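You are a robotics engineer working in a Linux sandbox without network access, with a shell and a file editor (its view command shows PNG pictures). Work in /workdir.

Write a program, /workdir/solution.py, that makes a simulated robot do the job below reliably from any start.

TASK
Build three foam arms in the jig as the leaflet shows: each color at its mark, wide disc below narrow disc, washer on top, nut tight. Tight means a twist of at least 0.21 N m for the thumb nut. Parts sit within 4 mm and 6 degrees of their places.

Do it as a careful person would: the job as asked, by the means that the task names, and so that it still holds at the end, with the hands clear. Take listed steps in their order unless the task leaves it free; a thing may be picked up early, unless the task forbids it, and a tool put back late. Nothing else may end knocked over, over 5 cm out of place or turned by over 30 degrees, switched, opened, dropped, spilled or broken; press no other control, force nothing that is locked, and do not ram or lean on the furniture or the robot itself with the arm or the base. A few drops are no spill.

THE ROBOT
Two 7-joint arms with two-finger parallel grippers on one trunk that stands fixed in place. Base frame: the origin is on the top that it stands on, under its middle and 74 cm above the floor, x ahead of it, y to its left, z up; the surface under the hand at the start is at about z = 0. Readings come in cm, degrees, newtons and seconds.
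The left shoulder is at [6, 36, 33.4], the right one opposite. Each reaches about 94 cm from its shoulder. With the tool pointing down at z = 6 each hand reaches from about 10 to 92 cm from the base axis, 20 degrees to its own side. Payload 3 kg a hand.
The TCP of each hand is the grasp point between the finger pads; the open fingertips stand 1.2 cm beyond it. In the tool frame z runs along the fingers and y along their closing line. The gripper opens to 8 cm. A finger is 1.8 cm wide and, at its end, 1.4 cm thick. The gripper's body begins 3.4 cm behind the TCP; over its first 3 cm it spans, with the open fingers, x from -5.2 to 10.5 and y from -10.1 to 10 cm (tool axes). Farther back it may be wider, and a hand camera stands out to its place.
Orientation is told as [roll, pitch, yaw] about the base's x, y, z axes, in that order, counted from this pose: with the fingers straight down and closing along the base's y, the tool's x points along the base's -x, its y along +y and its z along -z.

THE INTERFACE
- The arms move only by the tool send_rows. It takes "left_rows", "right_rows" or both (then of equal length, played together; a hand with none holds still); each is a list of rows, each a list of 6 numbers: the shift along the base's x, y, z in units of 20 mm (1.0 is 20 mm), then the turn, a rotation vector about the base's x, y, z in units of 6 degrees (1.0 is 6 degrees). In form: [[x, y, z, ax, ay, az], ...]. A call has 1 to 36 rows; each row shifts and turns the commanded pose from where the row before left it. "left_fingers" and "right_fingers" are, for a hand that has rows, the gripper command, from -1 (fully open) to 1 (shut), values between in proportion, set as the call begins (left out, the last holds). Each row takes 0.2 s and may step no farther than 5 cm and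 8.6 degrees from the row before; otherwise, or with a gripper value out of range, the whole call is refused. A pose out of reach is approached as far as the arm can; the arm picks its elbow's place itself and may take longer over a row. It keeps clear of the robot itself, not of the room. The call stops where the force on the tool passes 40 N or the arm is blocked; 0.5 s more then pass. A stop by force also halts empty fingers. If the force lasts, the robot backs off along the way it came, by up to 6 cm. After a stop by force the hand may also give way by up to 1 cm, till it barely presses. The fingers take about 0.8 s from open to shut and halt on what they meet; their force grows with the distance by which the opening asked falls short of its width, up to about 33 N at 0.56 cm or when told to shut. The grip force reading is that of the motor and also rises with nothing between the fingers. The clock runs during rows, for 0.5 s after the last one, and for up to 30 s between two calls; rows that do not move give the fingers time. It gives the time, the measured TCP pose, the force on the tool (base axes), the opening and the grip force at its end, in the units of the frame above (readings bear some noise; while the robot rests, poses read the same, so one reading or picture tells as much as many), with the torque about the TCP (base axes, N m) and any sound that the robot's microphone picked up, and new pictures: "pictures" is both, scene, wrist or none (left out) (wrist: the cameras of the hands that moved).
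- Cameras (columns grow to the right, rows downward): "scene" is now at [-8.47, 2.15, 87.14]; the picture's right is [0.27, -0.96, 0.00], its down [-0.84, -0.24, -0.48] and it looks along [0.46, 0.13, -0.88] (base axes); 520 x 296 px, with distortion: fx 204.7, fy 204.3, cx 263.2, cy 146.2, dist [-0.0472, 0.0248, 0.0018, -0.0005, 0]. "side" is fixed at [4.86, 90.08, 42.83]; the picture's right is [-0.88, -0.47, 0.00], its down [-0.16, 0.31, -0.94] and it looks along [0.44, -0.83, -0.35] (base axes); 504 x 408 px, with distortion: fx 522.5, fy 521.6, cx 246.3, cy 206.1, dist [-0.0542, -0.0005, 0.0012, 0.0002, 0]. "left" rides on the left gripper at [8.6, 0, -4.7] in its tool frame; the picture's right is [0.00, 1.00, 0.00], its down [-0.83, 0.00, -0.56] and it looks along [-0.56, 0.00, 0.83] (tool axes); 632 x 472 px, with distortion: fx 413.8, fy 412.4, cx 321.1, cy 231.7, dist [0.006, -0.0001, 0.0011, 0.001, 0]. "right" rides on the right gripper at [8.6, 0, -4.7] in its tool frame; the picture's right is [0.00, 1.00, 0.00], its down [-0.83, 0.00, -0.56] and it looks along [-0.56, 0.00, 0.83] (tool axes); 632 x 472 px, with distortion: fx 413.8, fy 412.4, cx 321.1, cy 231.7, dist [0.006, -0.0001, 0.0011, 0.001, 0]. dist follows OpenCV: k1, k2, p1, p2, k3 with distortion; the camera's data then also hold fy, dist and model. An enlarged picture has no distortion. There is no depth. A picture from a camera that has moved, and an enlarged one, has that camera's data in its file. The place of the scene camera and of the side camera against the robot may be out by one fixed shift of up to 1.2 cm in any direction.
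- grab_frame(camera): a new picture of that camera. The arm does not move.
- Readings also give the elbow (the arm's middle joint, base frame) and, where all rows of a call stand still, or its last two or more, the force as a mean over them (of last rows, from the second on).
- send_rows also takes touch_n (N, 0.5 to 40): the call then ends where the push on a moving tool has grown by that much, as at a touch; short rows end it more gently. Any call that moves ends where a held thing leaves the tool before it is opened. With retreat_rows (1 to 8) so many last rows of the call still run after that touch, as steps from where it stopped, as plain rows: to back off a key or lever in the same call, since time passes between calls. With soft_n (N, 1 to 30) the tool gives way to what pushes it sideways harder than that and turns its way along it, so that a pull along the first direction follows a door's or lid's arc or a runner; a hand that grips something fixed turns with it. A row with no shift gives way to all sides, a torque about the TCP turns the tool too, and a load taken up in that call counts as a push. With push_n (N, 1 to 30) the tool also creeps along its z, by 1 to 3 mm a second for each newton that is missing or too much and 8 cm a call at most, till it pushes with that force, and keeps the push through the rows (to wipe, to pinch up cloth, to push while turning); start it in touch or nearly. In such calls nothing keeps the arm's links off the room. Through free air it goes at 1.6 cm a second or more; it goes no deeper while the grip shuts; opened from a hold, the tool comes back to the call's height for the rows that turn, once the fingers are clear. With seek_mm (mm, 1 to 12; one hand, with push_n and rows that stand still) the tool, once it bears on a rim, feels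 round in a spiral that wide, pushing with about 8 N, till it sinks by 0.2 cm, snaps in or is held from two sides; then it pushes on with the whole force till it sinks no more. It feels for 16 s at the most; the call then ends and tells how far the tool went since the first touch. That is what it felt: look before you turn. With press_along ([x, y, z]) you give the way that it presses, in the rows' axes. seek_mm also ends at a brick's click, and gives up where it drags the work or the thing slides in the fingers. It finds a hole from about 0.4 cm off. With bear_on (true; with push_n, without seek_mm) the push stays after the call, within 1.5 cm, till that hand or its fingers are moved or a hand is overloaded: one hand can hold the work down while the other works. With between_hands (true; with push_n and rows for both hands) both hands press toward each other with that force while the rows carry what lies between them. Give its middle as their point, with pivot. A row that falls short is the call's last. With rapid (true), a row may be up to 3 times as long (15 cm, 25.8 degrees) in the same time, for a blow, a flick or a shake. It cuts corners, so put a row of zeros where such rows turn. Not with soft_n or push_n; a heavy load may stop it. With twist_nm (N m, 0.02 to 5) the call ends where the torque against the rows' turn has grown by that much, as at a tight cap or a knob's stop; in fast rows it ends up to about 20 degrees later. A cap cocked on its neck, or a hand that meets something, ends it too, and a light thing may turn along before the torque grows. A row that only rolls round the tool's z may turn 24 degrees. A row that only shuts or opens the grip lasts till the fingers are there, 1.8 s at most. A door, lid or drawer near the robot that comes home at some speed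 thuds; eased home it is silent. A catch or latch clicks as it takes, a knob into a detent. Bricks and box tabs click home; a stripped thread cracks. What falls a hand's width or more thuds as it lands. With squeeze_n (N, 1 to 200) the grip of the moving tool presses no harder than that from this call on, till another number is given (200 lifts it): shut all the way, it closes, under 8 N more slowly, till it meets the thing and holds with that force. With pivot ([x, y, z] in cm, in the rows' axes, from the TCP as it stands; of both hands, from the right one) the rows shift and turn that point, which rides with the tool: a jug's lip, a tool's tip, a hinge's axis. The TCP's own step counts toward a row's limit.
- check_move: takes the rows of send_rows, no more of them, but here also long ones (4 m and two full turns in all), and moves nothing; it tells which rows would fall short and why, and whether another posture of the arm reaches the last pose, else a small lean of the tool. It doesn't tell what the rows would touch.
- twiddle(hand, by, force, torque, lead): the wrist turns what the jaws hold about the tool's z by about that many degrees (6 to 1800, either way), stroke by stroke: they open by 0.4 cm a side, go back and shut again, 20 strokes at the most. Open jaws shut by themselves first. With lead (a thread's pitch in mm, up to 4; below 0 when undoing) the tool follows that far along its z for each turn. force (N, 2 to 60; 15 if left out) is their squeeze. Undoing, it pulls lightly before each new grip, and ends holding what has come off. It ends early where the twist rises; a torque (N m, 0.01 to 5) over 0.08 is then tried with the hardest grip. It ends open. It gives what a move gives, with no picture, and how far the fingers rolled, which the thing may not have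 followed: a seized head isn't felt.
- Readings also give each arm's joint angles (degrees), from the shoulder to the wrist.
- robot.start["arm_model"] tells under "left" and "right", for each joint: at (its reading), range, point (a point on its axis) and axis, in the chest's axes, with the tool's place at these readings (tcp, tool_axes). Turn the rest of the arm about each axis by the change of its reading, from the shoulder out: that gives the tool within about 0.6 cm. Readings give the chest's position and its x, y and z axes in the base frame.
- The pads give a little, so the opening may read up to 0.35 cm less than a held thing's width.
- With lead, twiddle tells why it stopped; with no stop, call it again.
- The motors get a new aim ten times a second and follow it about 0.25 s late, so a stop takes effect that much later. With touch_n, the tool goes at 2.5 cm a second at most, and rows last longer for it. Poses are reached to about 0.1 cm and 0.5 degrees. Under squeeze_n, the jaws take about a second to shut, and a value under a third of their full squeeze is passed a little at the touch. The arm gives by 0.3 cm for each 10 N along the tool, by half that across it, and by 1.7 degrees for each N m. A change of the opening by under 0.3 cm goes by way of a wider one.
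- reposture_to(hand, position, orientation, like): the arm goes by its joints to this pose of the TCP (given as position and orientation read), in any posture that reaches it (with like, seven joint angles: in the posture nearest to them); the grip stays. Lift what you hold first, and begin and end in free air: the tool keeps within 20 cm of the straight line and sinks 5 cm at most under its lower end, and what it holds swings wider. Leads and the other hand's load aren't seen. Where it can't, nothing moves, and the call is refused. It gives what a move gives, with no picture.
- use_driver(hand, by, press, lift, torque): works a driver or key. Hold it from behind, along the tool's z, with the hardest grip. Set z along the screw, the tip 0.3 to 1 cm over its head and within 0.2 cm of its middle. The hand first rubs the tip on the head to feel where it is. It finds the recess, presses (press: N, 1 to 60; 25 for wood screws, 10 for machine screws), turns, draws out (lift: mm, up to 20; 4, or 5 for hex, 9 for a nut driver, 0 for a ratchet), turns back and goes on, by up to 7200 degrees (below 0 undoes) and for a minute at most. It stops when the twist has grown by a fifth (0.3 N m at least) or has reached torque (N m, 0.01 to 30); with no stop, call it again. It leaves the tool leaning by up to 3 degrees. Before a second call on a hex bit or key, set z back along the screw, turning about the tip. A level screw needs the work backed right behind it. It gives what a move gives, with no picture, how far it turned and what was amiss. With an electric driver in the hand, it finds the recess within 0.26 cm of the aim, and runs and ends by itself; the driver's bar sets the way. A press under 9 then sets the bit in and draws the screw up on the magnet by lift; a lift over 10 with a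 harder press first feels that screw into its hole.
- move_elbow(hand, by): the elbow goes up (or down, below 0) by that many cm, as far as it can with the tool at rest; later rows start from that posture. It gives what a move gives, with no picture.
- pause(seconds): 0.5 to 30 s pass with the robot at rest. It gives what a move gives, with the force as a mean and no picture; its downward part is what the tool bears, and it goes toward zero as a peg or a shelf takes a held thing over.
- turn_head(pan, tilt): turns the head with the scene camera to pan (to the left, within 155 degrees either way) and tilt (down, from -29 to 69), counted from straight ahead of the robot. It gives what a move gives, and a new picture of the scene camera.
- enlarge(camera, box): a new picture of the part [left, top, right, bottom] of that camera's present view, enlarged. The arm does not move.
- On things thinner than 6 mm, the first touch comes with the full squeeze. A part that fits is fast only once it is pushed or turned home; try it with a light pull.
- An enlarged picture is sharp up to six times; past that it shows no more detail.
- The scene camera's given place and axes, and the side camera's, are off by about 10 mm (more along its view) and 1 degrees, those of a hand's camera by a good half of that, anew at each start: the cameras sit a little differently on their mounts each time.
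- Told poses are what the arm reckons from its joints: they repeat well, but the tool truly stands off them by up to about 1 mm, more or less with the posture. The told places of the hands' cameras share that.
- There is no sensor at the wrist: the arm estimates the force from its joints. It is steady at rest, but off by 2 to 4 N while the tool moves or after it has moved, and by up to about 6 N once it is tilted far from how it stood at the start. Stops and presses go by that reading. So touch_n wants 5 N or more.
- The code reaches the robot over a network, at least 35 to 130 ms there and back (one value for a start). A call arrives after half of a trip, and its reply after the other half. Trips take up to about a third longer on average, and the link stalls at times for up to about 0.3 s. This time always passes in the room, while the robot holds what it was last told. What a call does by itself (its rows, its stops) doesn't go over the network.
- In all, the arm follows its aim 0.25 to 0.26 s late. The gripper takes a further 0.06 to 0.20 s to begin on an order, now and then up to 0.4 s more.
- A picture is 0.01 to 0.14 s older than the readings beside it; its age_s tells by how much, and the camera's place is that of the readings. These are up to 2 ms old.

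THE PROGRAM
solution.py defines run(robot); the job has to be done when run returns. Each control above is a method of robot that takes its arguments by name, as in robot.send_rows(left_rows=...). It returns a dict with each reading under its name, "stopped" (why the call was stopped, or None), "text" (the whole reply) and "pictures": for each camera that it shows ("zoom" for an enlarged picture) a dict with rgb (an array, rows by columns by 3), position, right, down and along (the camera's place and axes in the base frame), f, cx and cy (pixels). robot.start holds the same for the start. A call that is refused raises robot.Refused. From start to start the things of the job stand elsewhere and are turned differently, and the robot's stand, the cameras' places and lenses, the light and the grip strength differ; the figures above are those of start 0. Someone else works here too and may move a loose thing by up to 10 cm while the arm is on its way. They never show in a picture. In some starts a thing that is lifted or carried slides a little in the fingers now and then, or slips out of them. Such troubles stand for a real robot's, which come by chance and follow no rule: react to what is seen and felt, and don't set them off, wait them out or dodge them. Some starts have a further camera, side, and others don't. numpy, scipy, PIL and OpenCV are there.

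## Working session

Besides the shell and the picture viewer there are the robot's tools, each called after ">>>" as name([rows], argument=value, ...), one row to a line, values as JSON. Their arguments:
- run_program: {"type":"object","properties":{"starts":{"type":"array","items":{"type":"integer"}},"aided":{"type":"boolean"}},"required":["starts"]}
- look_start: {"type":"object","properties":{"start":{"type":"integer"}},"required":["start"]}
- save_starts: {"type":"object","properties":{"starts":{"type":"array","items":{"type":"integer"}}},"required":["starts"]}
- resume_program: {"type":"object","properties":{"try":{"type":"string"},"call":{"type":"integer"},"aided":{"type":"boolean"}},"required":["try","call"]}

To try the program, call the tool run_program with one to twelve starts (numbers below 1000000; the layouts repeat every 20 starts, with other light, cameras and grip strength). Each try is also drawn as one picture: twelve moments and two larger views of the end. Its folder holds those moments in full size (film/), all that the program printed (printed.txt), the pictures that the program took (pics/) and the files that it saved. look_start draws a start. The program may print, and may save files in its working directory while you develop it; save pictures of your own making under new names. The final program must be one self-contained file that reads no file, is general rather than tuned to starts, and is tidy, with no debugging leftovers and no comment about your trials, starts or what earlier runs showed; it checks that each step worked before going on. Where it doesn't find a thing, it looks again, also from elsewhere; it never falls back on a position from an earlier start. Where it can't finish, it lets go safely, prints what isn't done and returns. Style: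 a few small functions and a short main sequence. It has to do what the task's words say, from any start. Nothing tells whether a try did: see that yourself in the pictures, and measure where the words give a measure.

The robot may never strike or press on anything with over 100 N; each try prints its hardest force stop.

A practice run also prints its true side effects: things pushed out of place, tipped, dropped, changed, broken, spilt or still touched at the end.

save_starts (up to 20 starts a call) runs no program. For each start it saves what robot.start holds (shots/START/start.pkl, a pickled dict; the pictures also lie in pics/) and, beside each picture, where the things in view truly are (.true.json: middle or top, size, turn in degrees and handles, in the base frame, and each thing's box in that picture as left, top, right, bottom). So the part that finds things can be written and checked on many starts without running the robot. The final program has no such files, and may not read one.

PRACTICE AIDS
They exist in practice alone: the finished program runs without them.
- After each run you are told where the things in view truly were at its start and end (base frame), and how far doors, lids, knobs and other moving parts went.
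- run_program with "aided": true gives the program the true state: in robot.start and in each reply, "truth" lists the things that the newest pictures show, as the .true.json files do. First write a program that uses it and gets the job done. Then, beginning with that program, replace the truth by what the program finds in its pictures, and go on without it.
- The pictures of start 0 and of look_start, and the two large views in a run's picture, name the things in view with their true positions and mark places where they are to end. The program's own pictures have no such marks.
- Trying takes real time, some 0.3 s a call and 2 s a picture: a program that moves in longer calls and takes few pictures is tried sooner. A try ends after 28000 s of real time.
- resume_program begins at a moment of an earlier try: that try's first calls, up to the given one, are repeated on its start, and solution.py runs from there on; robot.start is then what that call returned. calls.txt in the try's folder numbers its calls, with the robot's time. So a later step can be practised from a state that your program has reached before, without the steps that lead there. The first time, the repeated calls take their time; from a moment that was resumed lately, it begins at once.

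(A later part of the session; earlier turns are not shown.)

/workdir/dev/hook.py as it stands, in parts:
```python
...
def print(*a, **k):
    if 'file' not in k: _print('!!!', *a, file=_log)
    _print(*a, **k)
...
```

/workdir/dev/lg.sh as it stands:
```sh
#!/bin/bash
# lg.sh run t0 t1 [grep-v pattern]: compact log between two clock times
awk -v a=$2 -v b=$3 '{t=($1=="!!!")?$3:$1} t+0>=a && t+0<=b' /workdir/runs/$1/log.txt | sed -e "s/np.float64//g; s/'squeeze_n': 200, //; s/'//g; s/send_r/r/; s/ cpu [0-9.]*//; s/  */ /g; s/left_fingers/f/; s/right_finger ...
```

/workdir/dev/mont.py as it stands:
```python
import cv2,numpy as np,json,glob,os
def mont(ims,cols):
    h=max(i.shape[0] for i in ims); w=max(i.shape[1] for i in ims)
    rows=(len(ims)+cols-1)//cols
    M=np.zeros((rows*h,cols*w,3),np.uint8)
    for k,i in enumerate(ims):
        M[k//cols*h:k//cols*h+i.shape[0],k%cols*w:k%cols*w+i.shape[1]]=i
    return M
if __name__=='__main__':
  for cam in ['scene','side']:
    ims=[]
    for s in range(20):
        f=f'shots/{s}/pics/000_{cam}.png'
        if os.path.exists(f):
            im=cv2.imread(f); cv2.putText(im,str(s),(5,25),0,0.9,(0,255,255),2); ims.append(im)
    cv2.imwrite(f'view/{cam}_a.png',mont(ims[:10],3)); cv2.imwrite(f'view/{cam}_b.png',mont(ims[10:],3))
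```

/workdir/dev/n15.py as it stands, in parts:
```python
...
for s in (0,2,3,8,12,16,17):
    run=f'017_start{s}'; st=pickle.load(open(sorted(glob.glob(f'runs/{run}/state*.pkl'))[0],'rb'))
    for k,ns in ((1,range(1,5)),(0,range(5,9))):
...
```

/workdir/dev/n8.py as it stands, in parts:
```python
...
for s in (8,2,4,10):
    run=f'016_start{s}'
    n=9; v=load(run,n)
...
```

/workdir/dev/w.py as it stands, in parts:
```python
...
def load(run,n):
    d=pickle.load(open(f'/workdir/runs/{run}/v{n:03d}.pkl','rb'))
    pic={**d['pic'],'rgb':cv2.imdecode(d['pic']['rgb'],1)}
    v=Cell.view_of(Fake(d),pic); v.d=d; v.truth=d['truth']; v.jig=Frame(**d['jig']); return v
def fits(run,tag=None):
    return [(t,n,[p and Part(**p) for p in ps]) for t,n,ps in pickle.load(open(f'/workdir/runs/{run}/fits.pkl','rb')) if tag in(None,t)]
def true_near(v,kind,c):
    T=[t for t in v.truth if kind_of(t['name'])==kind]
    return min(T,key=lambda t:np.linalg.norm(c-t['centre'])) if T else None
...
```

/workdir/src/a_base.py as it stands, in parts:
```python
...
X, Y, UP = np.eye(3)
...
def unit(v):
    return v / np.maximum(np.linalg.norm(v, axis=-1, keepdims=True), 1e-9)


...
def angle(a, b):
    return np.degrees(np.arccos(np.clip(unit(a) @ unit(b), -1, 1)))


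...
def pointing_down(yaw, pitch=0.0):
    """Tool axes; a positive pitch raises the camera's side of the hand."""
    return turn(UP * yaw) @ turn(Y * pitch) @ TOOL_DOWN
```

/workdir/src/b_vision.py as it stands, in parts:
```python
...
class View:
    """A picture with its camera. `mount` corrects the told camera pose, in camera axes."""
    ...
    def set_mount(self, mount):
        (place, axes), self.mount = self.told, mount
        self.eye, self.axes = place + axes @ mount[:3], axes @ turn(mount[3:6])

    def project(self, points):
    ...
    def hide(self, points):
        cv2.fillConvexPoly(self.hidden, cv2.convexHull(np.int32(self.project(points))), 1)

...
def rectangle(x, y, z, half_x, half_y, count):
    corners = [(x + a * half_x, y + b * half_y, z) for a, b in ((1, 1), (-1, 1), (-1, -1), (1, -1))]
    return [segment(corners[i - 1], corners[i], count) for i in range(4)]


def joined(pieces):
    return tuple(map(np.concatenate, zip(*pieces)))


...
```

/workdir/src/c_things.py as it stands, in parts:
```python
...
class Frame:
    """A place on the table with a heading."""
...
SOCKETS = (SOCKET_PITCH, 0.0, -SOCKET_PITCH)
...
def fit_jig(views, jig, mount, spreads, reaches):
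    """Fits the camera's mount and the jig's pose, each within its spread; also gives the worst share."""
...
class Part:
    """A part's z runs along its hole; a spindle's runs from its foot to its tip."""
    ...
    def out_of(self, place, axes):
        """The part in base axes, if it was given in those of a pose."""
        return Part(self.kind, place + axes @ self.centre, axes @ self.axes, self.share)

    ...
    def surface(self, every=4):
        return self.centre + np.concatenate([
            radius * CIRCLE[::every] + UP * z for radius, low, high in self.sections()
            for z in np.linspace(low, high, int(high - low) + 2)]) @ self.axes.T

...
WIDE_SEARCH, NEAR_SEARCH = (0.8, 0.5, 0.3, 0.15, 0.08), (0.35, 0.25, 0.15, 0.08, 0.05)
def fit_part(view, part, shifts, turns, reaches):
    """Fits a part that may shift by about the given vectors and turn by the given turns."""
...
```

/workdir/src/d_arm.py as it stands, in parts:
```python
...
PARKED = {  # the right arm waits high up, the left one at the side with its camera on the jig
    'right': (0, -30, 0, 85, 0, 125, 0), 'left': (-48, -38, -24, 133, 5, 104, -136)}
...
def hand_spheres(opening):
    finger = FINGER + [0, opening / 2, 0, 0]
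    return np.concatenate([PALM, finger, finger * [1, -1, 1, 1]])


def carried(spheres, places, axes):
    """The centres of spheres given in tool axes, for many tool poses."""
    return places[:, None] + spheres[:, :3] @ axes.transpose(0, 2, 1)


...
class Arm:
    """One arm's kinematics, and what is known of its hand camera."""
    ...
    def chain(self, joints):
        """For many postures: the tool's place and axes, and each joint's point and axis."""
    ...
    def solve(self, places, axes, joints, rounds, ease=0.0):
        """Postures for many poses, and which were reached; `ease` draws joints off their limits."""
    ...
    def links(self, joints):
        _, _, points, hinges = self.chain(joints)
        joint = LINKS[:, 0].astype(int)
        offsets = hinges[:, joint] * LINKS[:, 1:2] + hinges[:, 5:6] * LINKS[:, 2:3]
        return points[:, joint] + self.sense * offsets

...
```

```bash
cd /workdir && for s in 0 2 3 4 7 10 16; do echo "== $s"; grep -B2 -m1 "refused" runs/017_start$s/log.txt | sed -e 's/np.float64//g; s/cpu.*//; s/  */ /g' | cut -c1-330; done; cat > dev/n16.py <<'E'
import sys; sys.path.insert(0,'/workdir/dev')
from w import *
st=pickle.load(open('/workdir/shots/0/start.pkl','rb')); arm=Arm(st,'left')
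print(arm.low,arm.high)
for eye in ((13,72,45),(15,72,45)):
    eye=np.array(eye,float); d=unit(np.array([35,5,9.])-eye)
    head=np.degrees(np.arctan2(d[1],d[0])); slant=angle(d,-UP)
    R=pointing_down(head,angle(arm.sight,UP)-slant); place=eye-R@arm.lens
    q=np.array([PARKED['left']],float)
    for j3 in (-24,-35,-45,-55,-65,-75,-85):
        for _ in range(6):
            q[0,2]=j3; q,ok=arm.solve(place[None],R[None],q,30,.3)
        pts,h=arm.chain(q)[2:]
        print(eye,ok,q[0].round(),'elbow',pts[0,3],'hinge2',h[0,1])
for s in range(20):
    st=pickle.load(open(f'/workdir/shots/{s}/start.pkl','rb')); print(Arm(st,'left').points[0],end=' ')
E
OMP_NUM_THREADS=1 python3 dev/n16.py
```

```text
== 0
 171.5 #143 send_r r 3 {} [26.62, 35.04, 24.08] q [ 43 46 36 75 3 65 -19] F [1.4, -0.4, -1.7] Mz -0.32 w 2.05
 171.5 measure_held v78 spindle [26.41 33.89 23.72] tilt 88.4 sh 0.90 ERR [-0.09 -0.11 0.02] truetilt 90 intool [1.2 0.01 0.22] [ 0.98 -0. -0.2 ] 
!!! At 172 s: reposture_to was refused: it found no way there; nothing moved.
== 2
 114.6 ===== blue spindle call 106
 120.5 #107 repost r 0 {} [32.8, 16.08, 39.84] q [ 40 0 9 120 70 67 36] F [-3.6, 0.3, 2.0] Mz -0.14 w 7.98
!!! At 120 s: reposture_to was refused: it found no way there; nothing moved.
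== 3
 108.0 ===== blue spindle call 97
 112.7 #98 repost r 0 {} [23.79, 9.6, 31.13] q [ 32 -6 22 132 50 68 19] F [-2.6, 0.0, 1.1] Mz -0.07 w 7.99
!!! At 113 s: reposture_to was refused: it found no way there; nothing moved.
== 4
 60.1 survey Frame(origin=array([48.29, -1.02, 0. ]), yaw=(0.0767217526441242)) ['narrow blue disc', 'narrow green disc', 'narrow pink disc', 'nut', 'nut', 'nut', 'spindle', 'spindle', 'spindle', 'washer', 'washer', 'washer', 'wide blue disc', 'wide green disc', 'wide pink disc'] 
 60.1 ===== green spindle call 69
!!! At 60 s: reposture_to was refused: it found no way there; nothing moved.
== 7
 161.0 #147 send_r r 3 {} [26.03, 29.7, 24.04] q [ 37 34 39 95 0 54 -19] F [2.0, -1.9, -0.5] Mz 0.08 w 2.05
 161.0 measure_held v81 spindle [25.96 28.94 23.74] tilt 88.4 sh 0.95 ERR [ 0.06 -0.06 0.14] truetilt 90 intool [ 0.8 -0.02 0.18] [ 0.98 0.01 -0.19] 
!!! At 161 s: reposture_to was refused: it found no way there; nothing moved.
== 10
 90.7 #81 send_r r 4 {} [25.56, 25.74, 21.87] q [ 36 25 39 111 -19 41 -6] F [0.6, -1.4, 0.3] Mz 0.1 w 2.06 right hand out of reach, approached as far as the arm can: row 4 (row 4: the arm would meet the other arm; short by 2.1 cm and 0.0 degrees)
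 90.7 measure_held v56 spindle [25.54 25.05 21.5 ] tilt 88.3 sh 0.83 ERR [0.04 0.05 0.1 ] truetilt 90 intool [0.74 0.02 0.25] [ 0.98 -0. -0.2 ] 
!!! At 91 s: reposture_to was refused: it found no way there; nothing moved.
== 16
 329.7 #254 send_r r 3 {} [26.07, 29.56, 23.98] q [ 37 34 38 96 0 54 -19] F [-0.3, 1.2, -2.3] Mz -0.07 w 2.09
 329.7 measure_held v141 spindle [25.97 28.96 23.56] tilt 89.7 sh 0.88 ERR [ 0.07 -0.04 0.06] truetilt 90 intool [ 0.67 -0.03 0.33] [ 0.98 -0. -0.18] 
!!! At 330 s: reposture_to was refused: it found no way there; nothing moved.
[-164.  -99. -164.    6. -164.  -33. -209.] [164.  99. 164. 174. 164. 179. 119.]
[13. 72. 45.] [ True] [ -48.  -37.  -24.  132.    5.  104. -136.] elbow [-5.33 28.44 63.1 ] hinge2 [-0.74  0.67  0.  ]
[13. 72. 45.] [ True] [ -32.  -43.  -35.  133.   -1.  103. -127.] elbow [-10.77  31.17  61.03] hinge2 [-0.53  0.85  0.  ]
[13. 72. 45.] [ True] [ -14.  -55.  -45.  132.   -9.  105. -113.] elbow [-17.21  36.31  56.4 ] hinge2 [-0.24  0.97  0.  ]
[13. 72. 45.] [ True] [  4. -72. -50. 131. -19. 110. -95.] elbow [-21.94  44.49  48.06] hinge2 [0.08 1.   0.  ]
[13. 72. 45.] [ True] [  6. -75. -50. 131. -20. 111. -93.] elbow [-22.17  45.52  46.96] hinge2 [0.11 0.99 0.  ]
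[13. 72. 45.] [ True] [  7. -75. -50. 131. -21. 111. -92.] elbow [-22.19  45.62  46.84] hinge2 [0.12 0.99 0.  ]
[13. 72. 45.] [ True] [  7. -75. -50. 131. -21. 111. -92.] elbow [-22.2   45.72  46.74] hinge2 [0.12 0.99 0.  ]
[15. 72. 45.] [ True] [ -45.  -37.  -24.  132.    6.  103. -135.] elbow [-5.44 29.28 63.26] hinge2 [-0.71  0.71  0.  ]
[15. 72. 45.] [ True] [ -29.  -43.  -35.  132.   -0.  102. -126.] elbow [-10.63  32.18  61.27] hinge2 [-0.49  0.87  0.  ]
[15. 72. 45.] [ True] [ -11.  -54.  -45.  132.   -9.  104. -113.] elbow [-16.7   37.41  56.86] hinge2 [-0.2   0.98  0.  ]
[15. 72. 45.] [ True] [  7. -71. -50. 131. -19. 109. -94.] elbow [-21.26  45.83  48.5 ] hinge2 [0.13 0.99 0.  ]
[15. 72. 45.] [ True] [ 10. -74. -50. 131. -21. 110. -91.] elbow [-21.51  47.24  46.98] hinge2 [0.17 0.99 0.  ]
[15. 72. 45.] [ True] [ 10. -75. -50. 130. -21. 110. -91.] elbow [-21.52  47.32  46.9 ] hinge2 [0.17 0.98 0.  ]
[15. 72. 45.] [ True] [ 10. -75. -50. 130. -21. 110. -91.] elbow [-21.53  47.39  46.82] hinge2 [0.18 0.98 0.  ]
[ 5.99 36.   33.41] [ 6.01 36.01 33.4 ] [ 6.   36.   33.39] [ 6.  36.  33.4] [ 6.01 36.   33.4 ] [ 5.99 36.   33.39] [ 6.   35.99 33.39] [ 6.02 36.   33.41] [ 6.02 36.   33.39] [ 5.99 35.99 33.39] [ 6.01 36.02 33.39] [ 6.01 36.01 33.41] [ 6.01 36.02 33.41] [ 6.01 35.98 33.39] [ 6.01 36.   33.41] [ 6.   36.   33.39] [ 5.99 36.01 33.39] [ 6.01 36.   33.39] [ 6.   36.01 33.4 ] [ 6.01 36.02 33.4 ] 
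```

```bash
cd /workdir && ls runs/017_start10 | grep -v "^v[0-9]" | head -20; ls runs/017_start10/film | head -20; ls view | head -50
```

```text
calls.txt
film
film.png
fits.pkl
log.txt
pics
printed.txt
solution.py
state0072.pkl
state0084.pkl
state0086.pkl
state0088.pkl
state0090.pkl
state0092.pkl
state0094.pkl
state0096.pkl
state0098.pkl
state0100.pkl
00_0s.png
01_15s.png
02_22s.png
03_32s.png
04_37s.png
05_48s.png
06_53s.png
07_66s.png
08_71s.png
09_87s.png
10_92s.png
11_102s.png
a.png
d3a.png
d3b.png
inhand.png
n1.png
over.png
scene_a.png
scene_b.png
side_a.png
side_b.png
t.png
```

View /workdir/runs/017_start10/film/10_92s.png

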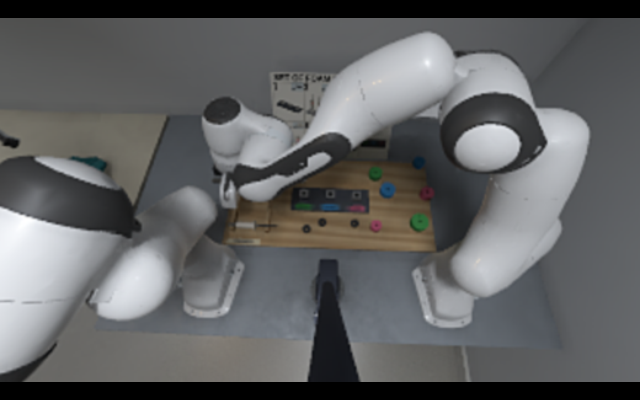

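```bash
cd /workdir && cat > dev/n17.py <<'E'
import sys; sys.path.insert(0,'/workdir/dev')
from w import *
st=pickle.load(open('/workdir/shots/0/start.pkl','rb')); arm=Arm(st,'left')
for q in ([-48,-38,-24,133,5,104,-136],[-14,-55,-45,132,-9,105,-113],[-5,-63,-48,132,-14,107,-104]):
    q=np.array([q],float); L=arm.links(q)[0]; p,R=arm.chain(q)[:2]; H=carried(hand_spheres(8),p,R)[0]
    allp=np.r_[L,H]; print(q,'min',allp.min(0),'max',allp.max(0),'eye',p[0]+R[0]@arm.lens,R[0]@arm.sight)
for s in range(20):
    st=pickle.load(open(f'/workdir/shots/{s}/start.pkl','rb'))
    if 'side' in st['pictures']: c=np.array(st['pictures']['side']['position']); print(s,c,'%.0f'%np.linalg.norm(allp-c,axis=1).min(),end='; ')
E
OMP_NUM_THREADS=1 python3 dev/n17.py; grep -i -h -E "side effect|pushed|touched|hardest" runs/017_start*/printed.txt | head
```

```text
[[ -48.  -38.  -24.  133.    5.  104. -136.]] min [-11.36  21.54  43.74] max [23.46 74.29 69.56] eye [12.87 71.63 44.87] [ 0.28 -0.85 -0.45]
[[ -14.  -55.  -45.  132.   -9.  105. -113.]] min [-20.97  29.73  43.96] max [23.24 74.73 68.38] eye [12.64 72.08 45.08] [ 0.28 -0.85 -0.45]
[[  -5.  -63.  -48.  132.  -14.  107. -104.]] min [-22.67  33.54  43.75] max [23.42 74.49 67.81] eye [12.78 71.84 44.92] [ 0.28 -0.85 -0.45]
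0 [ 4.86 90.08 42.83] 18; 1 [13.08 86.51 38.3 ] 15; 2 [33.42 82.81 39.67] 20; 3 [22.08 82.61 33.65] 18; 4 [10.37 81.3  31.81] 17; 5 [15.77 82.81 45.35] 9; 6 [35.79 86.17 39.33] 24; 7 [31.91 89.84 32.62] 28; 8 [25.41 86.79 34.73] 22; 9 [  9.84 121.63  53.  ] 48; 10 [44.85 84.14 34.38] 31; 11 [ 61.82 115.82  60.76] 63; 12 [23.95 77.67 47.93] 9; 13 [49.97 84.62 39.98] 33; 14 [ 4.1  85.34 31.23] 21; 15 [ 8.86 80.07 50.96] 7; 16 [19.22 84.39 39.41] 15; 17 [ 1.63 90.23 39.56] 20; 18 [35.71 80.96 39.52] 20; 19 [30.51 88.4  41.95] 23; 
```

```bash
cd /workdir && cat > dev/n18.py <<'E'
import sys; sys.path.insert(0,'/workdir/dev')
from w import *
ims=[]
for s in (12,2,18,13):
    st=pickle.load(open(f'/workdir/shots/{s}/start.pkl','rb')); v=View(st['pictures']['scene'],np.zeros(6),np.zeros(2))
    c=np.array(st['pictures']['side']['position']); im=np.uint8(np.clip(v.rgb[...,::-1]*1.2,0,255)).copy()
    for z in (0,): 
        q=v.project(c); cv2.circle(im,tuple(int(a) for a in q),14,(0,0,255),1); print(s,q)
    ims.append(im)
h=min(i.shape[0] for i in ims); w=min(i.shape[1] for i in ims); ims=[i[:h,:w] for i in ims]
cv2.imwrite('view/a.png',np.vstack([np.hstack(ims[:2]),np.hstack(ims[2:])]))
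E
OMP_NUM_THREADS=1 python3 dev/n18.py
```

```text
12 [-86.81 108.27]
2 [-38.31  47.65]
18 [-70.17 118.36]
13 [89.5  34.84]
```

```bash
cd /workdir && cat > solution.py <<'E'
import numpy as np, cv2
def run(robot):
    ims=[]
    for pan,tilt in ((75,25),(150,30),(-150,30)):
        p=robot.turn_head(pan=pan,tilt=tilt)['pictures']['scene']; im=np.ascontiguousarray(p['rgb'][...,::-1])
        if 'side' in robot.start['pictures']:
            d=np.array(robot.start['pictures']['side']['position'])-p['position']; z=d@p['along']
            if z>0: cv2.circle(im,(int(p['cx']+p['f']*(d@p['right'])/z),int(p['cy']+p['f']*(d@p['down'])/z)),16,(0,0,255),1)
        ims.append(cv2.resize(im,(520,296)))
    cv2.imwrite('room.png',np.hstack(ims))
E
```

```text
(no output)
```

>>> run_program(starts=[12,15,9])

```text
start 12: the program ran to its end; ended at 9 s after 3 calls; force stops 0; side effects: none; picture: runs/018_start12/film.png
truly, at the start (base frame, cm): arm spindle middle [24.0, 20.0, 3.6], turned 89.0 degrees; wide green foam disc middle [21.7, -36.7, 2.5], turned -62.0 degrees; narrow green foam disc middle [48.6, -22.2, 2.5], turned -164.0 degrees; thick washer middle [48.3, 29.5, 1.6], turned 100.0 degrees; arm spindle middle [30.5, 20.0, 3.6], turned 89.0 degrees; wide blue foam disc middle [37.3, -22.6, 2.5], turned 85.0 degrees; narrow blue foam disc middle [43.0, -33.9, 2.5], turned -172.0 degrees; thick washer middle [44.8, 19.8, 1.6], turned -136.0 degrees; arm spindle middle [37.0, 20.0, 3.6], turned 89.0 degrees; wide pink foam disc middle [33.1, -39.5, 2.5], turned 15.0 degrees; narrow pink foam disc middle [30.3, -27.5, 2.5], turned -42.0 degrees; thick washer middle [44.3, 7.0, 1.6], turned 14.0 degrees; thumb nut middle [25.1, 4.5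, 1.9], turned -93.0 degrees; thumb nut middle [27.0, -5.8, 1.9], turned -38.0 degrees; thumb nut middle [24.0, -19.1, 1.9], turned -37.0 degrees; foam arm leaflet middle [63.0, -5.0, 13.3], turned -90.0 degrees
truly, at the end (base frame, cm): arm spindle middle [24.0, 20.0, 3.6], turned 89.0 degrees; wide green foam disc middle [21.7, -36.7, 2.5], turned -62.0 degrees; narrow green foam disc middle [48.6, -22.2, 2.5], turned -164.0 degrees; thick washer middle [48.3, 29.5, 1.6], turned 100.0 degrees; arm spindle middle [30.5, 20.0, 3.6], turned 89.0 degrees; wide blue foam disc middle [37.3, -22.6, 2.5], turned 85.0 degrees; narrow blue foam disc middle [43.0, -33.9, 2.5], turned -172.0 degrees; thick washer middle [44.8, 19.8, 1.6], turned -136.0 degrees; arm spindle middle [37.0, 20.0, 3.6], turned 89.0 degrees; wide pink foam disc middle [33.1, -39.5, 2.5], turned 15.0 degrees; narrow pink foam disc middle [30.3, -27.5, 2.5], turned -42.0 degrees; thick washer middle [44.3, 7.0, 1.6], turned 14.0 degrees; thumb nut middle [25.1, 4.5, 1.9], turned -93.0 degrees; thumb nut middle [27.0, -5.8, 1.9], turned -38.0 degrees; thumb nut middle [24.0, -19.1, 1.9], turned -37.0 degrees; foam arm leaflet middle [63.0, -5.0, 13.3], turned -90.0 degrees

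start 15: the program ran to its end; ended at 9 s after 3 calls; force stops 0; side effects: none; picture: runs/018_start15/film.png
truly, at the start (base frame, cm): arm spindle middle [24.0, 30.0, 3.6], turned 89.0 degrees; wide green foam disc middle [25.7, -29.4, 2.5], turned 67.0 degrees; narrow green foam disc middle [47.0, -14.2, 2.5], turned 28.0 degrees; thick washer middle [56.3, 34.6, 0.4], turned -86.0 degrees; arm spindle middle [30.5, 30.0, 3.6], turned 89.0 degrees; wide blue foam disc middle [36.3, -14.9, 2.5], turned -74.0 degrees; narrow blue foam disc middle [48.8, -28.3, 2.5], turned -118.0 degrees; thick washer middle [43.0, 26.9, 1.6], turned -162.0 degrees; arm spindle middle [37.0, 30.0, 3.6], turned 89.0 degrees; wide pink foam disc middle [34.9, -26.3, 2.5], turned -179.0 degrees; narrow pink foam disc middle [23.0, -15.7, 2.5], turned 140.0 degrees; thick washer middle [45.3, 18.3, 1.6], turned -52.0 degrees; thumb nut middle [21.9, 14.8, 1.9], turned 15.0 degrees; thumb nut middle [23.5, 2.2, 1.9], turned 35.0 degrees; thumb nut middle [24.0, -9.0, 1.9], turned 166.0 degrees; foam arm leaflet middle [63.6, 6.7, 13.3], turned -91.0 degrees
truly, at the end (base frame, cm): arm spindle middle [24.0, 30.0, 3.6], turned 89.0 degrees; wide green foam disc middle [25.7, -29.4, 2.5], turned 67.0 degrees; narrow green foam disc middle [47.0, -14.2, 2.5], turned 28.0 degrees; thick washer middle [56.3, 34.6, 0.4], turned -86.0 degrees; arm spindle middle [30.5, 30.0, 3.6], turned 89.0 degrees; wide blue foam disc middle [36.3, -14.9, 2.5], turned -74.0 degrees; narrow blue foam disc middle [48.8, -28.3, 2.5], turned -118.0 degrees; thick washer middle [43.0, 26.9, 1.6], turned -162.0 degrees; arm spindle middle [37.0, 30.0, 3.6], turned 89.0 degrees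; wide pink foam disc middle [34.9, -26.3, 2.5], turned -179.0 degrees; narrow pink foam disc middle [23.0, -15.7, 2.5], turned 140.0 degrees; thick washer middle [45.3, 18.3, 1.6], turned -52.0 degrees; thumb nut middle [21.9, 14.8, 1.9], turned 15.0 degrees; thumb nut middle [23.5, 2.2, 1.9], turned 35.0 degrees; thumb nut middle [24.0, -9.0, 1.9], turned 166.0 degrees; foam arm leaflet middle [63.6, 6.7, 13.3], turned -91.0 degrees

start 9: the program ran to its end; ended at 8 s after 3 calls; force stops 0; side effects: none; picture: runs/018_start9/film.png
truly, at the start (base frame, cm): arm spindle middle [24.0, 30.0, 3.6], turned 89.0 degrees; wide green foam disc middle [27.3, -28.6, 2.5], turned 51.0 degrees; narrow green foam disc middle [44.9, -17.1, 2.5], turned -134.0 degrees; thick washer middle [51.8, 38.5, 1.6], turned 81.0 degrees; arm spindle middle [30.5, 30.0, 3.6], turned 89.0 degrees; wide blue foam disc middle [32.9, -15.9, 2.5], turned 14.0 degrees; narrow blue foam disc middle [50.9, -25.4, 2.5], turned -116.0 degrees; thick washer middle [49.8, 29.4, 1.6], turned -63.0 degrees; arm spindle middle [37.0, 30.0, 3.6], turned 89.0 degrees; wide pink foam disc middle [38.3, -28.1, 2.5], turned -176.0 degrees; narrow pink foam disc middle [23.4, -9.8, 2.5], turned -119.0 degrees; thick washer middle [45.5, 21.8, 1.6], turned -90.0 degrees; thumb nut middle [23.7, 15.9, 1.9], turned -27.0 degrees; thumb nut middle [24.4, 8.1, 1.9], turned -16.0 degrees; thumb nut middle [23.5, 1.2, 1.9], turned 25.0 degrees; foam arm leaflet middle [63.9, 5.8, 13.3], turned -90.0 degrees
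truly, at the end (base frame, cm): arm spindle middle [24.0, 30.0, 3.6], turned 89.0 degrees; wide green foam disc middle [27.3, -28.6, 2.5], turned 51.0 degrees; narrow green foam disc middle [44.9, -17.1, 2.5], turned -134.0 degrees; thick washer middle [51.8, 38.5, 1.6], turned 81.0 degrees; arm spindle middle [30.5, 30.0, 3.6], turned 89.0 degrees; wide blue foam disc middle [32.9, -15.9, 2.5], turned 14.0 degrees; narrow blue foam disc middle [50.9, -25.4, 2.5], turned -116.0 degrees; thick washer middle [49.8, 29.4, 1.6], turned -63.0 degrees; arm spindle middle [37.0, 30.0, 3.6], turned 89.0 degrees; wide pink foam disc middle [38.3, -28.1, 2.5], turned -176.0 degrees; narrow pink foam disc middle [23.4, -9.8, 2.5], turned -119.0 degrees; thick washer middle [45.5, 21.8, 1.6], turned -90.0 degrees; thumb nut middle [23.7, 15.9, 1.9], turned -27.0 degrees; thumb nut middle [24.4, 8.1, 1.9], turned -16.0 degrees; thumb nut middle [23.5, 1.2, 1.9], turned 25.0 degrees; foam arm leaflet middle [63.9, 5.8, 13.3], turned -90.0 degrees
```

```bash
cd /workdir && python3 -c "
import cv2,numpy as np
cv2.imwrite('view/a.png',np.vstack([cv2.imread(f'runs/018_start{s}/room.png') for s in (12,15,9)]))"
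```

```text
(no output)
```

View /workdir/view/a.png

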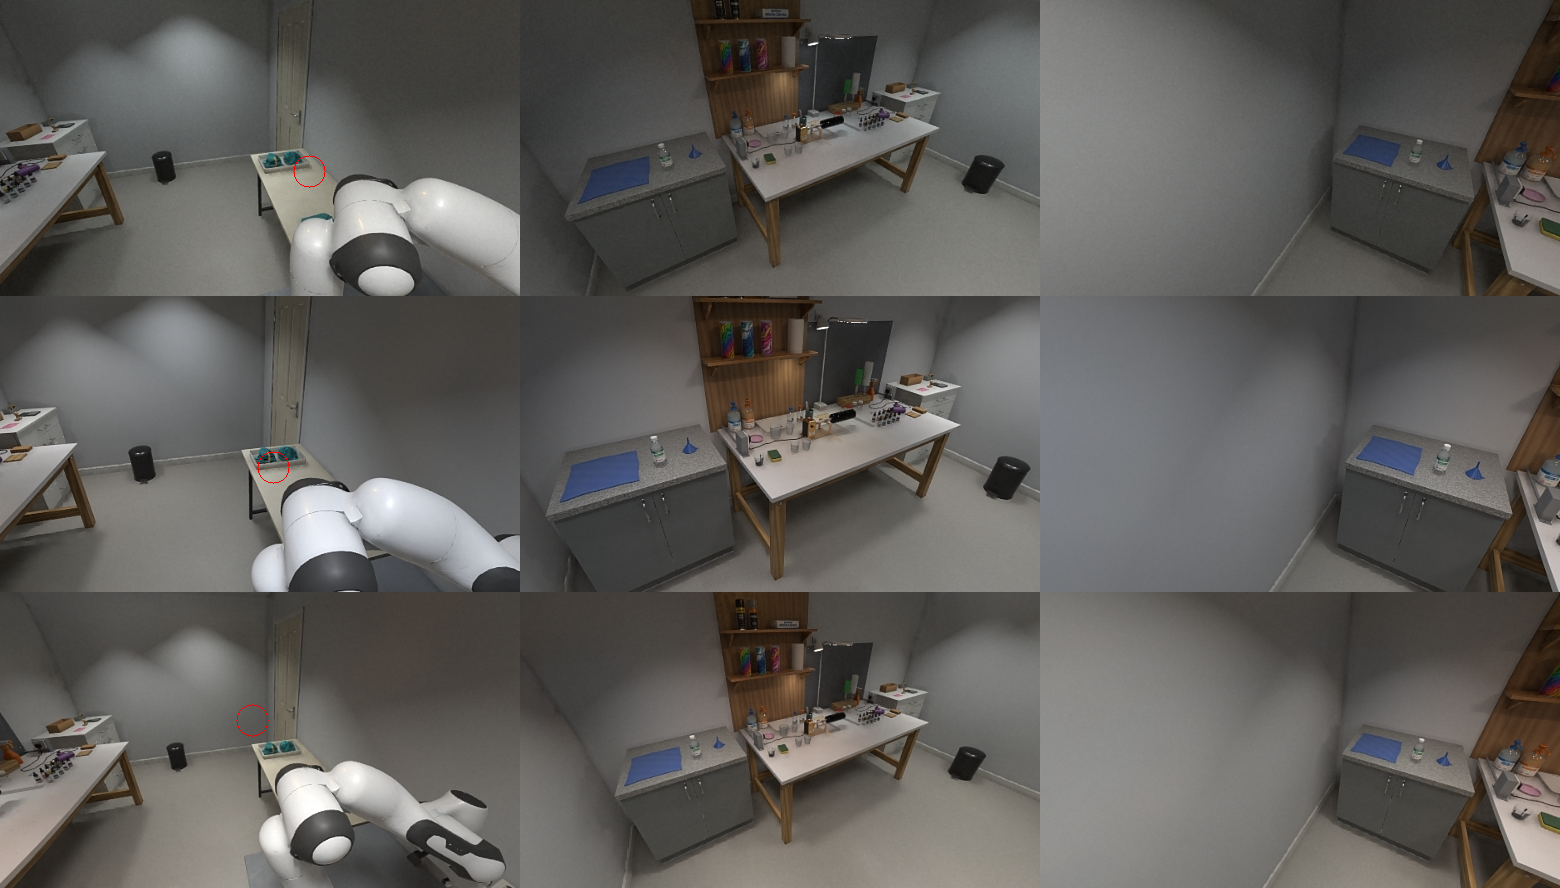

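```bash
cd /workdir && for s in 0 2 3 7 8 12 17; do echo "== $s"; grep -B1 "push_n" runs/017_start$s/log.txt | grep -v -E "push_n|^--" | grep -oE "\[[^]]*\] q \[[^]]*\]" | awk '!a[substr($0,1,4) int($2)]++' | head -4; done; grep -h -E "fell short|out of reach|stopped" runs/017_start*/log.txt | sed 's/.*w [0-9.]* //' | cut -c1-150 | sort | uniq -c | sort -rn | head
```

```text
== 0
[36.11, 18.4, 12.24] q [ 47  30   4 128 137  63  14]
[36.15, 9.45, 12.12] q [ 38  24   5 140 130  68  11]
== 2
[31.13, 8.58, 12.19] q [ 42  21   5 147 134  70   7]
== 3
[36.02, 8.45, 11.99] q [ 38  24   3 141 128  70  11]
== 7
[36.01, 13.48, 12.12] q [ 44  27   3 135 133  66  13]
[36.04, 4.57, 12.12] q [ 32  22   4 146 124  72  10]
== 8
[36.02, 13.41, 12.03] q [ 45  27   2 135 133  66  13]
[35.87, 4.44, 12.05] q [ 37  20   5 150 142  71   6]
[35.91, -4.57, 12.12] q [ 22  15   7 161 137  76   2]
== 12
[36.15, 3.52, 12.02] q [ 30  21   6 147 123  72   9]
[36.12, -5.91, 12.18] q [ 18  16   4 155 110  74   8]
[36.1, -14.61, 12.13] q [  0  15   5 159  98  78   6]
== 17
[36.01, 23.46, 12.15] q [ 52  34   4 119 140  58  15]
[36.14, 14.2, 12.39] q [ 38  26  11 135 140  60   9]
[35.9, 5.54, 11.98] q [ 40  15   8 148 157  53   5]
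     11 (row 1: the arm would meet the other arm; short by 2.1 cm and 0.0 degrees)
      6 (right hand): it sank and bears again, or is held from two sides; the commanded pose is now the measured one
      2 (right hand): the arm was blocked (forearm on something outside); the commanded pose is now the measured one
      1 (row 4: the arm would meet the other arm; short by 2.1 cm and 0.0 degrees)
      1 (right hand): the arm was blocked; the commanded pose is now the measured one
      1 (right hand): the arm was blocked (forearm on something outside); the commanded pose is now the measured one).
```

```bash
cd /workdir && grep -c slipped runs/01[5-7]*/printed.txt | grep -v ":0"; ls runs | grep 016; grep -E "calibrate" runs/016_start0/log.txt | cut -c1-120; cat > dev/n19.py <<'E'
import sys; sys.path.insert(0,'/workdir/dev')
from w import *
import w
def edges(pz,lz,sz):
    return joined(rectangle(-1,0,pz,4.5,13.5,20)+[e for y in SOCKETS for e in rectangle(0,y,sz,1.45,1.45,10)+rectangle(-3.91,y,lz,1.01,2.97,10)])
for geo in ((2,2,4.4),(2,2.12,4.5),(1.9,2.02,4.4)):
  w.JIG_EDGES=edges(*geo); acc={}
  for s in (0,2,4,8,10,17):
    run=f'016_start{s}'; st=pickle.load(open(sorted(glob.glob(f'runs/{run}/state*.pkl'))[0],'rb')); M={}
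    cal=[load(run,n) for n in range(1,9)]
    for a in st['arms']:
        a=a[1]; views=[v for v in cal if v.d['hand']==a['name']]
        jig,m,sh=fit_jig(views,Frame(**a['jig'][1]),np.zeros(6),(.6,1),(1,1,.7,.7,.4,.4,.2,.2,.1,.1,.05)); M[a['name']]=m
    for t,n,ps in fits(run):
        p=ps[0]
        if t not in('stack','held','refit') or p is None or p.share<.7 or (p.kind=='spindle' and t!='refit') or (t=='held' and n%2): continue
        v=load(run,n); v.set_mount(M[v.d['hand']]); place,R=v.d['pose']
        tr=true_near(v,p.kind,p.centre)
        if tr is None or R[2,2]>-.9: continue
        c=np.array(tr['centre'])
        if t=='stack' and v.d['held']: v.hide(Part(**v.d['held']).out_of(place,R).surface())
        q=fit_part(v,p,.3*np.eye(3),[],NEAR_SEARCH[1:])
        acc.setdefault(t,[]).append((q.centre-c)@R)
  print(geo,{t:(len(e),np.median(e,0),np.std(e,0)) for t,e in acc.items()})
E
OMP_NUM_THREADS=1 timeout 560 python3 -u dev/n19.py
```

```text
runs/015_start17/printed.txt:2
runs/016_start4/printed.txt:1
016_start0
016_start10
016_start17
016_start2
016_start4
016_start8
  16.7 calibrate right [35.97  9.98  0.01] -0.35 mount [-0.05 -0.67  0.05  0.03  0.16 -0.28] cast [-0.01 -0.01] {'green'
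  32.0 calibrate left [36.06 10.01  0.  ] 0.03 mount [-0.36 -0.13 -0.79 -0.57 -0.46 -0.08] cast [ 0.   -0.06] {'green': 
(2, 2, 4.4) {'refit': (150, array([ 0.01,  0.02, -0.02]), array([0.05, 0.06, 0.06])), 'held': (49, array([-0.03,  0.02, -0.03]), array([0.08, 0.07, 0.06])), 'stack': (91, array([-0.03,  0.01,  0.03]), array([0.06, 0.06, 0.06]))}
(2, 2.12, 4.5) {'refit': (150, array([-0.02,  0.02, -0.09]), array([0.05, 0.05, 0.06])), 'held': (49, array([-0.07,  0.01, -0.1 ]), array([0.08, 0.06, 0.06])), 'stack': (91, array([-0.05,  0.01, -0.03]), array([0.06, 0.05, 0.06]))}
(1.9, 2.02, 4.4) {'refit': (150, array([-0.01,  0.02, -0.01]), array([0.05, 0.05, 0.06])), 'held': (49, array([-0.06,  0.01, -0.03]), array([0.08, 0.06, 0.06])), 'stack': (91, array([-0.05,  0.01,  0.04]), array([0.06, 0.05, 0.06]))}
```

```bash
cd /workdir && W=200 bash dev/lg.sh 017_start16 92 175 "identify|refit|roll pic" | cut -c1-200 | head -70
```

```text
 92.3 #84 repost r 0 [35.99, 13.57, 29.01] F [0.6, 2.5, 0.6] Mz 0.05 w 2.07
 92.3 held v57 spindle [35.94 14.1 29.79] tilt 0.4 sh 0.95 ERR [-0.06 -0. 0.09] tt 1 intool [ 0.86 -0.04 0.38] [ 0.98 0. -0.19]
 92.3 watch_spindle v58 spindle [35.94 14. 30.03] tilt 2.3 sh 0.84 ERR [-0.06 -0.1 0.33] tt 1 intool [ 1.08 -0.04 0.24] [ 0.99 0.01 -0.14] [-1. -0.01]
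 93.9 #87 r r 4 [36.11, 13.6, 12.96] F [1.4, 0.6, 0.2] Mz 0.27 w 2.07
 93.9 held v59 spindle [36.05 14.07 13.76] tilt 2.1 sh 0.94 ERR [-0.05 -0.03 0.06] tt 2 intool [ 0.86 -0.04 0.35] [ 0.98 0.01 -0.18]
 93.9 watch_spindle v60 spindle [35.9 13.9 14.04] tilt 0.5 sh 0.89 ERR [-0.2 -0.2 0.44] tt 2 intool [ 1.12 -0.19 0.15] [ 0.99 0.01 -0.15] [-1. -0.01]
 95.3 #90 r r 2 [36.25, 13.77, 12.8] F [0.2, -0.5, 0.9] Mz -0.19 w 2.07
 96.5 #92 r r 3 [36.1, 13.68, 12.83] F [1.2, 1.5, -0.7] Mz 0.14 w 2.07
 97.5 #94 r r 2 [36.28, 13.83, 11.7] F [-0.4, 1.2, 4.1] Mz 0.07 w 2.07
 98.3 #95 r r 1 [36.19, 13.77, 11.69] F [0.4, 3.0, 5.2] Mz -0.09 w 2.07
 100.8 #96 r r 10 {push_n: 14} [36.2, 13.77, 11.68] F [-0.9, 0.6, 12.9] Mz -0.24 w 2.07
 117.6 #97 r r 3 {push_n: 12, seek_mm: 5} [36.3, 13.2, 11.51] F [2.2, 0.9, 8.1] Mz 0.0 w 2.07 the right tool went since the first touch: [0.1, -0.56, -0.2]
 120.1 #98 r r 10 {push_n: 14} [36.27, 13.18, 11.5] F [1.2, -0.5, 14.2] Mz -0.01 w 2.07
 120.1 held v63 spindle [36.13 13.5 12.7 ] tilt 1.2 sh 0.63 ERR [-0.07 -0.1 0.3 ] tt 4 intool [ 1.24 -0.11 0.14] [ 0.99 0.01 -0.16]
 120.1 watch_spindle v64 spindle [36.07 13.4 12.83] tilt 3.4 sh 0.87 ERR [-0.13 -0.2 0.43] tt 4 intool [ 1.36 -0.17 0.02] [ 0.98 0.01 -0.2 ] [-1. -0.01]
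!!! At 120 s: the spindle did not go home.
 121.8 #101 r r 3 [36.1, 13.12, 23.51] F [0.7, 1.8, 1.5] Mz -0.15 w 2.07
 121.8 ===== green spindle call 101
 122.8 #102 repost r 0 [36.08, 13.81, 29.07] F [-0.2, 2.5, 1.8] Mz -0.07 w 2.07
 122.8 held v65 spindle [35.96 14.13 30.46] tilt 1.1 sh 0.56 ERR [-0.14 -0.17 0.56] tt 1 intool [ 1.42 -0.1 0.05] [ 0.98 0.01 -0.21]
 122.8 watch_spindle v66 spindle [36.07 14.18 30.28] tilt 0.2 sh 0.82 ERR [-0.03 -0.12 0.28] tt 1 intool [1.26 0. 0.13] [ 0.98 0.01 -0.19] [-1. -0.01]
 125.0 #105 r r 4 [36.06, 13.66, 12.62] F [-0.3, 2.2, 0.5] Mz -0.06 w 2.07
 125.0 held v67 spindle [36.03 14.06 13.7 ] tilt 1.2 sh 0.82 ERR [ 0.03 -0.14 0.2 ] tt 1 intool [ 1.14 -0.02 0.18] [ 0.98 -0. -0.18]
 125.0 watch_spindle v68 spindle [35.89 13.93 13.94] tilt 0.2 sh 0.88 ERR [-0.11 -0.27 0.44] tt 1 intool [ 1.35 -0.16 0. ] [ 0.98 0.01 -0.2 ] [-1. -0.01]
 125.9 #108 r r 1 [36.24, 13.79, 11.5] F [-0.5, 3.1, 3.0] Mz -0.15 w 2.07
 126.7 #109 r r 1 [36.2, 13.84, 11.54] F [0.6, 2.9, 5.8] Mz -0.09 w 2.07
 129.2 #110 r r 10 {push_n: 14} [36.2, 13.82, 11.53] F [0.3, 2.2, 11.5] Mz -0.1 w 2.07
 146.0 #111 r r 3 {push_n: 12, seek_mm: 5} [36.48, 13.39, 11.34] F [2.7, 2.0, 8.8] Mz -0.06 w 2.07 the right tool went since the first touch: [0.28, -0.44, -0.16]
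 148.5 #112 r r 10 {push_n: 14} [36.48, 13.37, 11.34] F [0.6, 1.1, 14.2] Mz -0.01 w 2.07
 148.5 held v69 spindle [36.35 13.64 12.73] tilt 0.9 sh 0.62 ERR [-0.05 -0.16 0.33] tt 4 intool [ 1.42 -0.11 -0.01] [ 0.98 0. -0.21]
 148.5 watch_spindle v70 spindle [36.28 13.57 12.84] tilt 3.2 sh 0.87 ERR [-0.12 -0.23 0.44] tt 4 intool [ 1.51 -0.18 -0.1 ] [ 0.97 0.01 -0.25] [-1. -0.01]
!!! At 148 s: the spindle did not go home.
 150.5 #115 r r 3 [36.36, 13.26, 23.49] F [-0.6, 0.7, 0.6] Mz -0.14 w 2.07
 150.5 ===== green spindle call 115
 151.6 #116 repost r 0 [36.18, 13.78, 29.01] F [-0.3, 1.1, 1.1] Mz -0.12 w 2.07
 151.6 held v71 spindle [36.07 14.07 30.49] tilt 0.5 sh 0.77 ERR [-0.03 -0.23 0.49] tt 1 intool [ 1.5 -0.08 -0.09] [ 0.97 0. -0.26]
 151.6 watch_spindle v72 spindle [36.13 14.12 30.36] tilt 0.4 sh 0.81 ERR [ 0.03 -0.18 0.36] tt 1 intool [ 1.39 -0.03 -0.02] [ 0.97 0.01 -0.25] [-1. -0.01]
 153.4 #119 r r 4 [36.06, 13.76, 12.55] F [-0.2, 2.9, 1.0] Mz 0.0 w 2.07
 153.4 held v73 spindle [35.99 14.17 13.77] tilt 1.0 sh 0.84 ERR [-0.01 -0.13 0.17] tt 1 intool [ 1.28 -0.06 0.1 ] [ 0.97 0.01 -0.23]
 153.4 watch_spindle v74 spindle [35.82 14.04 14.02] tilt 0.4 sh 0.87 ERR [-0.18 -0.26 0.42] tt 1 intool [ 1.5 -0.22 -0.09] [ 0.97 0.01 -0.25] [-1. -0.01]
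 154.4 #122 r r 1 [36.26, 13.76, 11.35] F [-0.9, 1.8, 5.9] Mz 0.03 w 2.07
 155.2 #123 r r 1 [36.23, 13.81, 11.36] F [-1.6, 1.1, 7.8] Mz 0.11 w 2.07
 157.7 #124 r r 10 {push_n: 14} [36.24, 13.84, 11.34] F [-1.7, -0.9, 13.3] Mz 0.02 w 2.07
```

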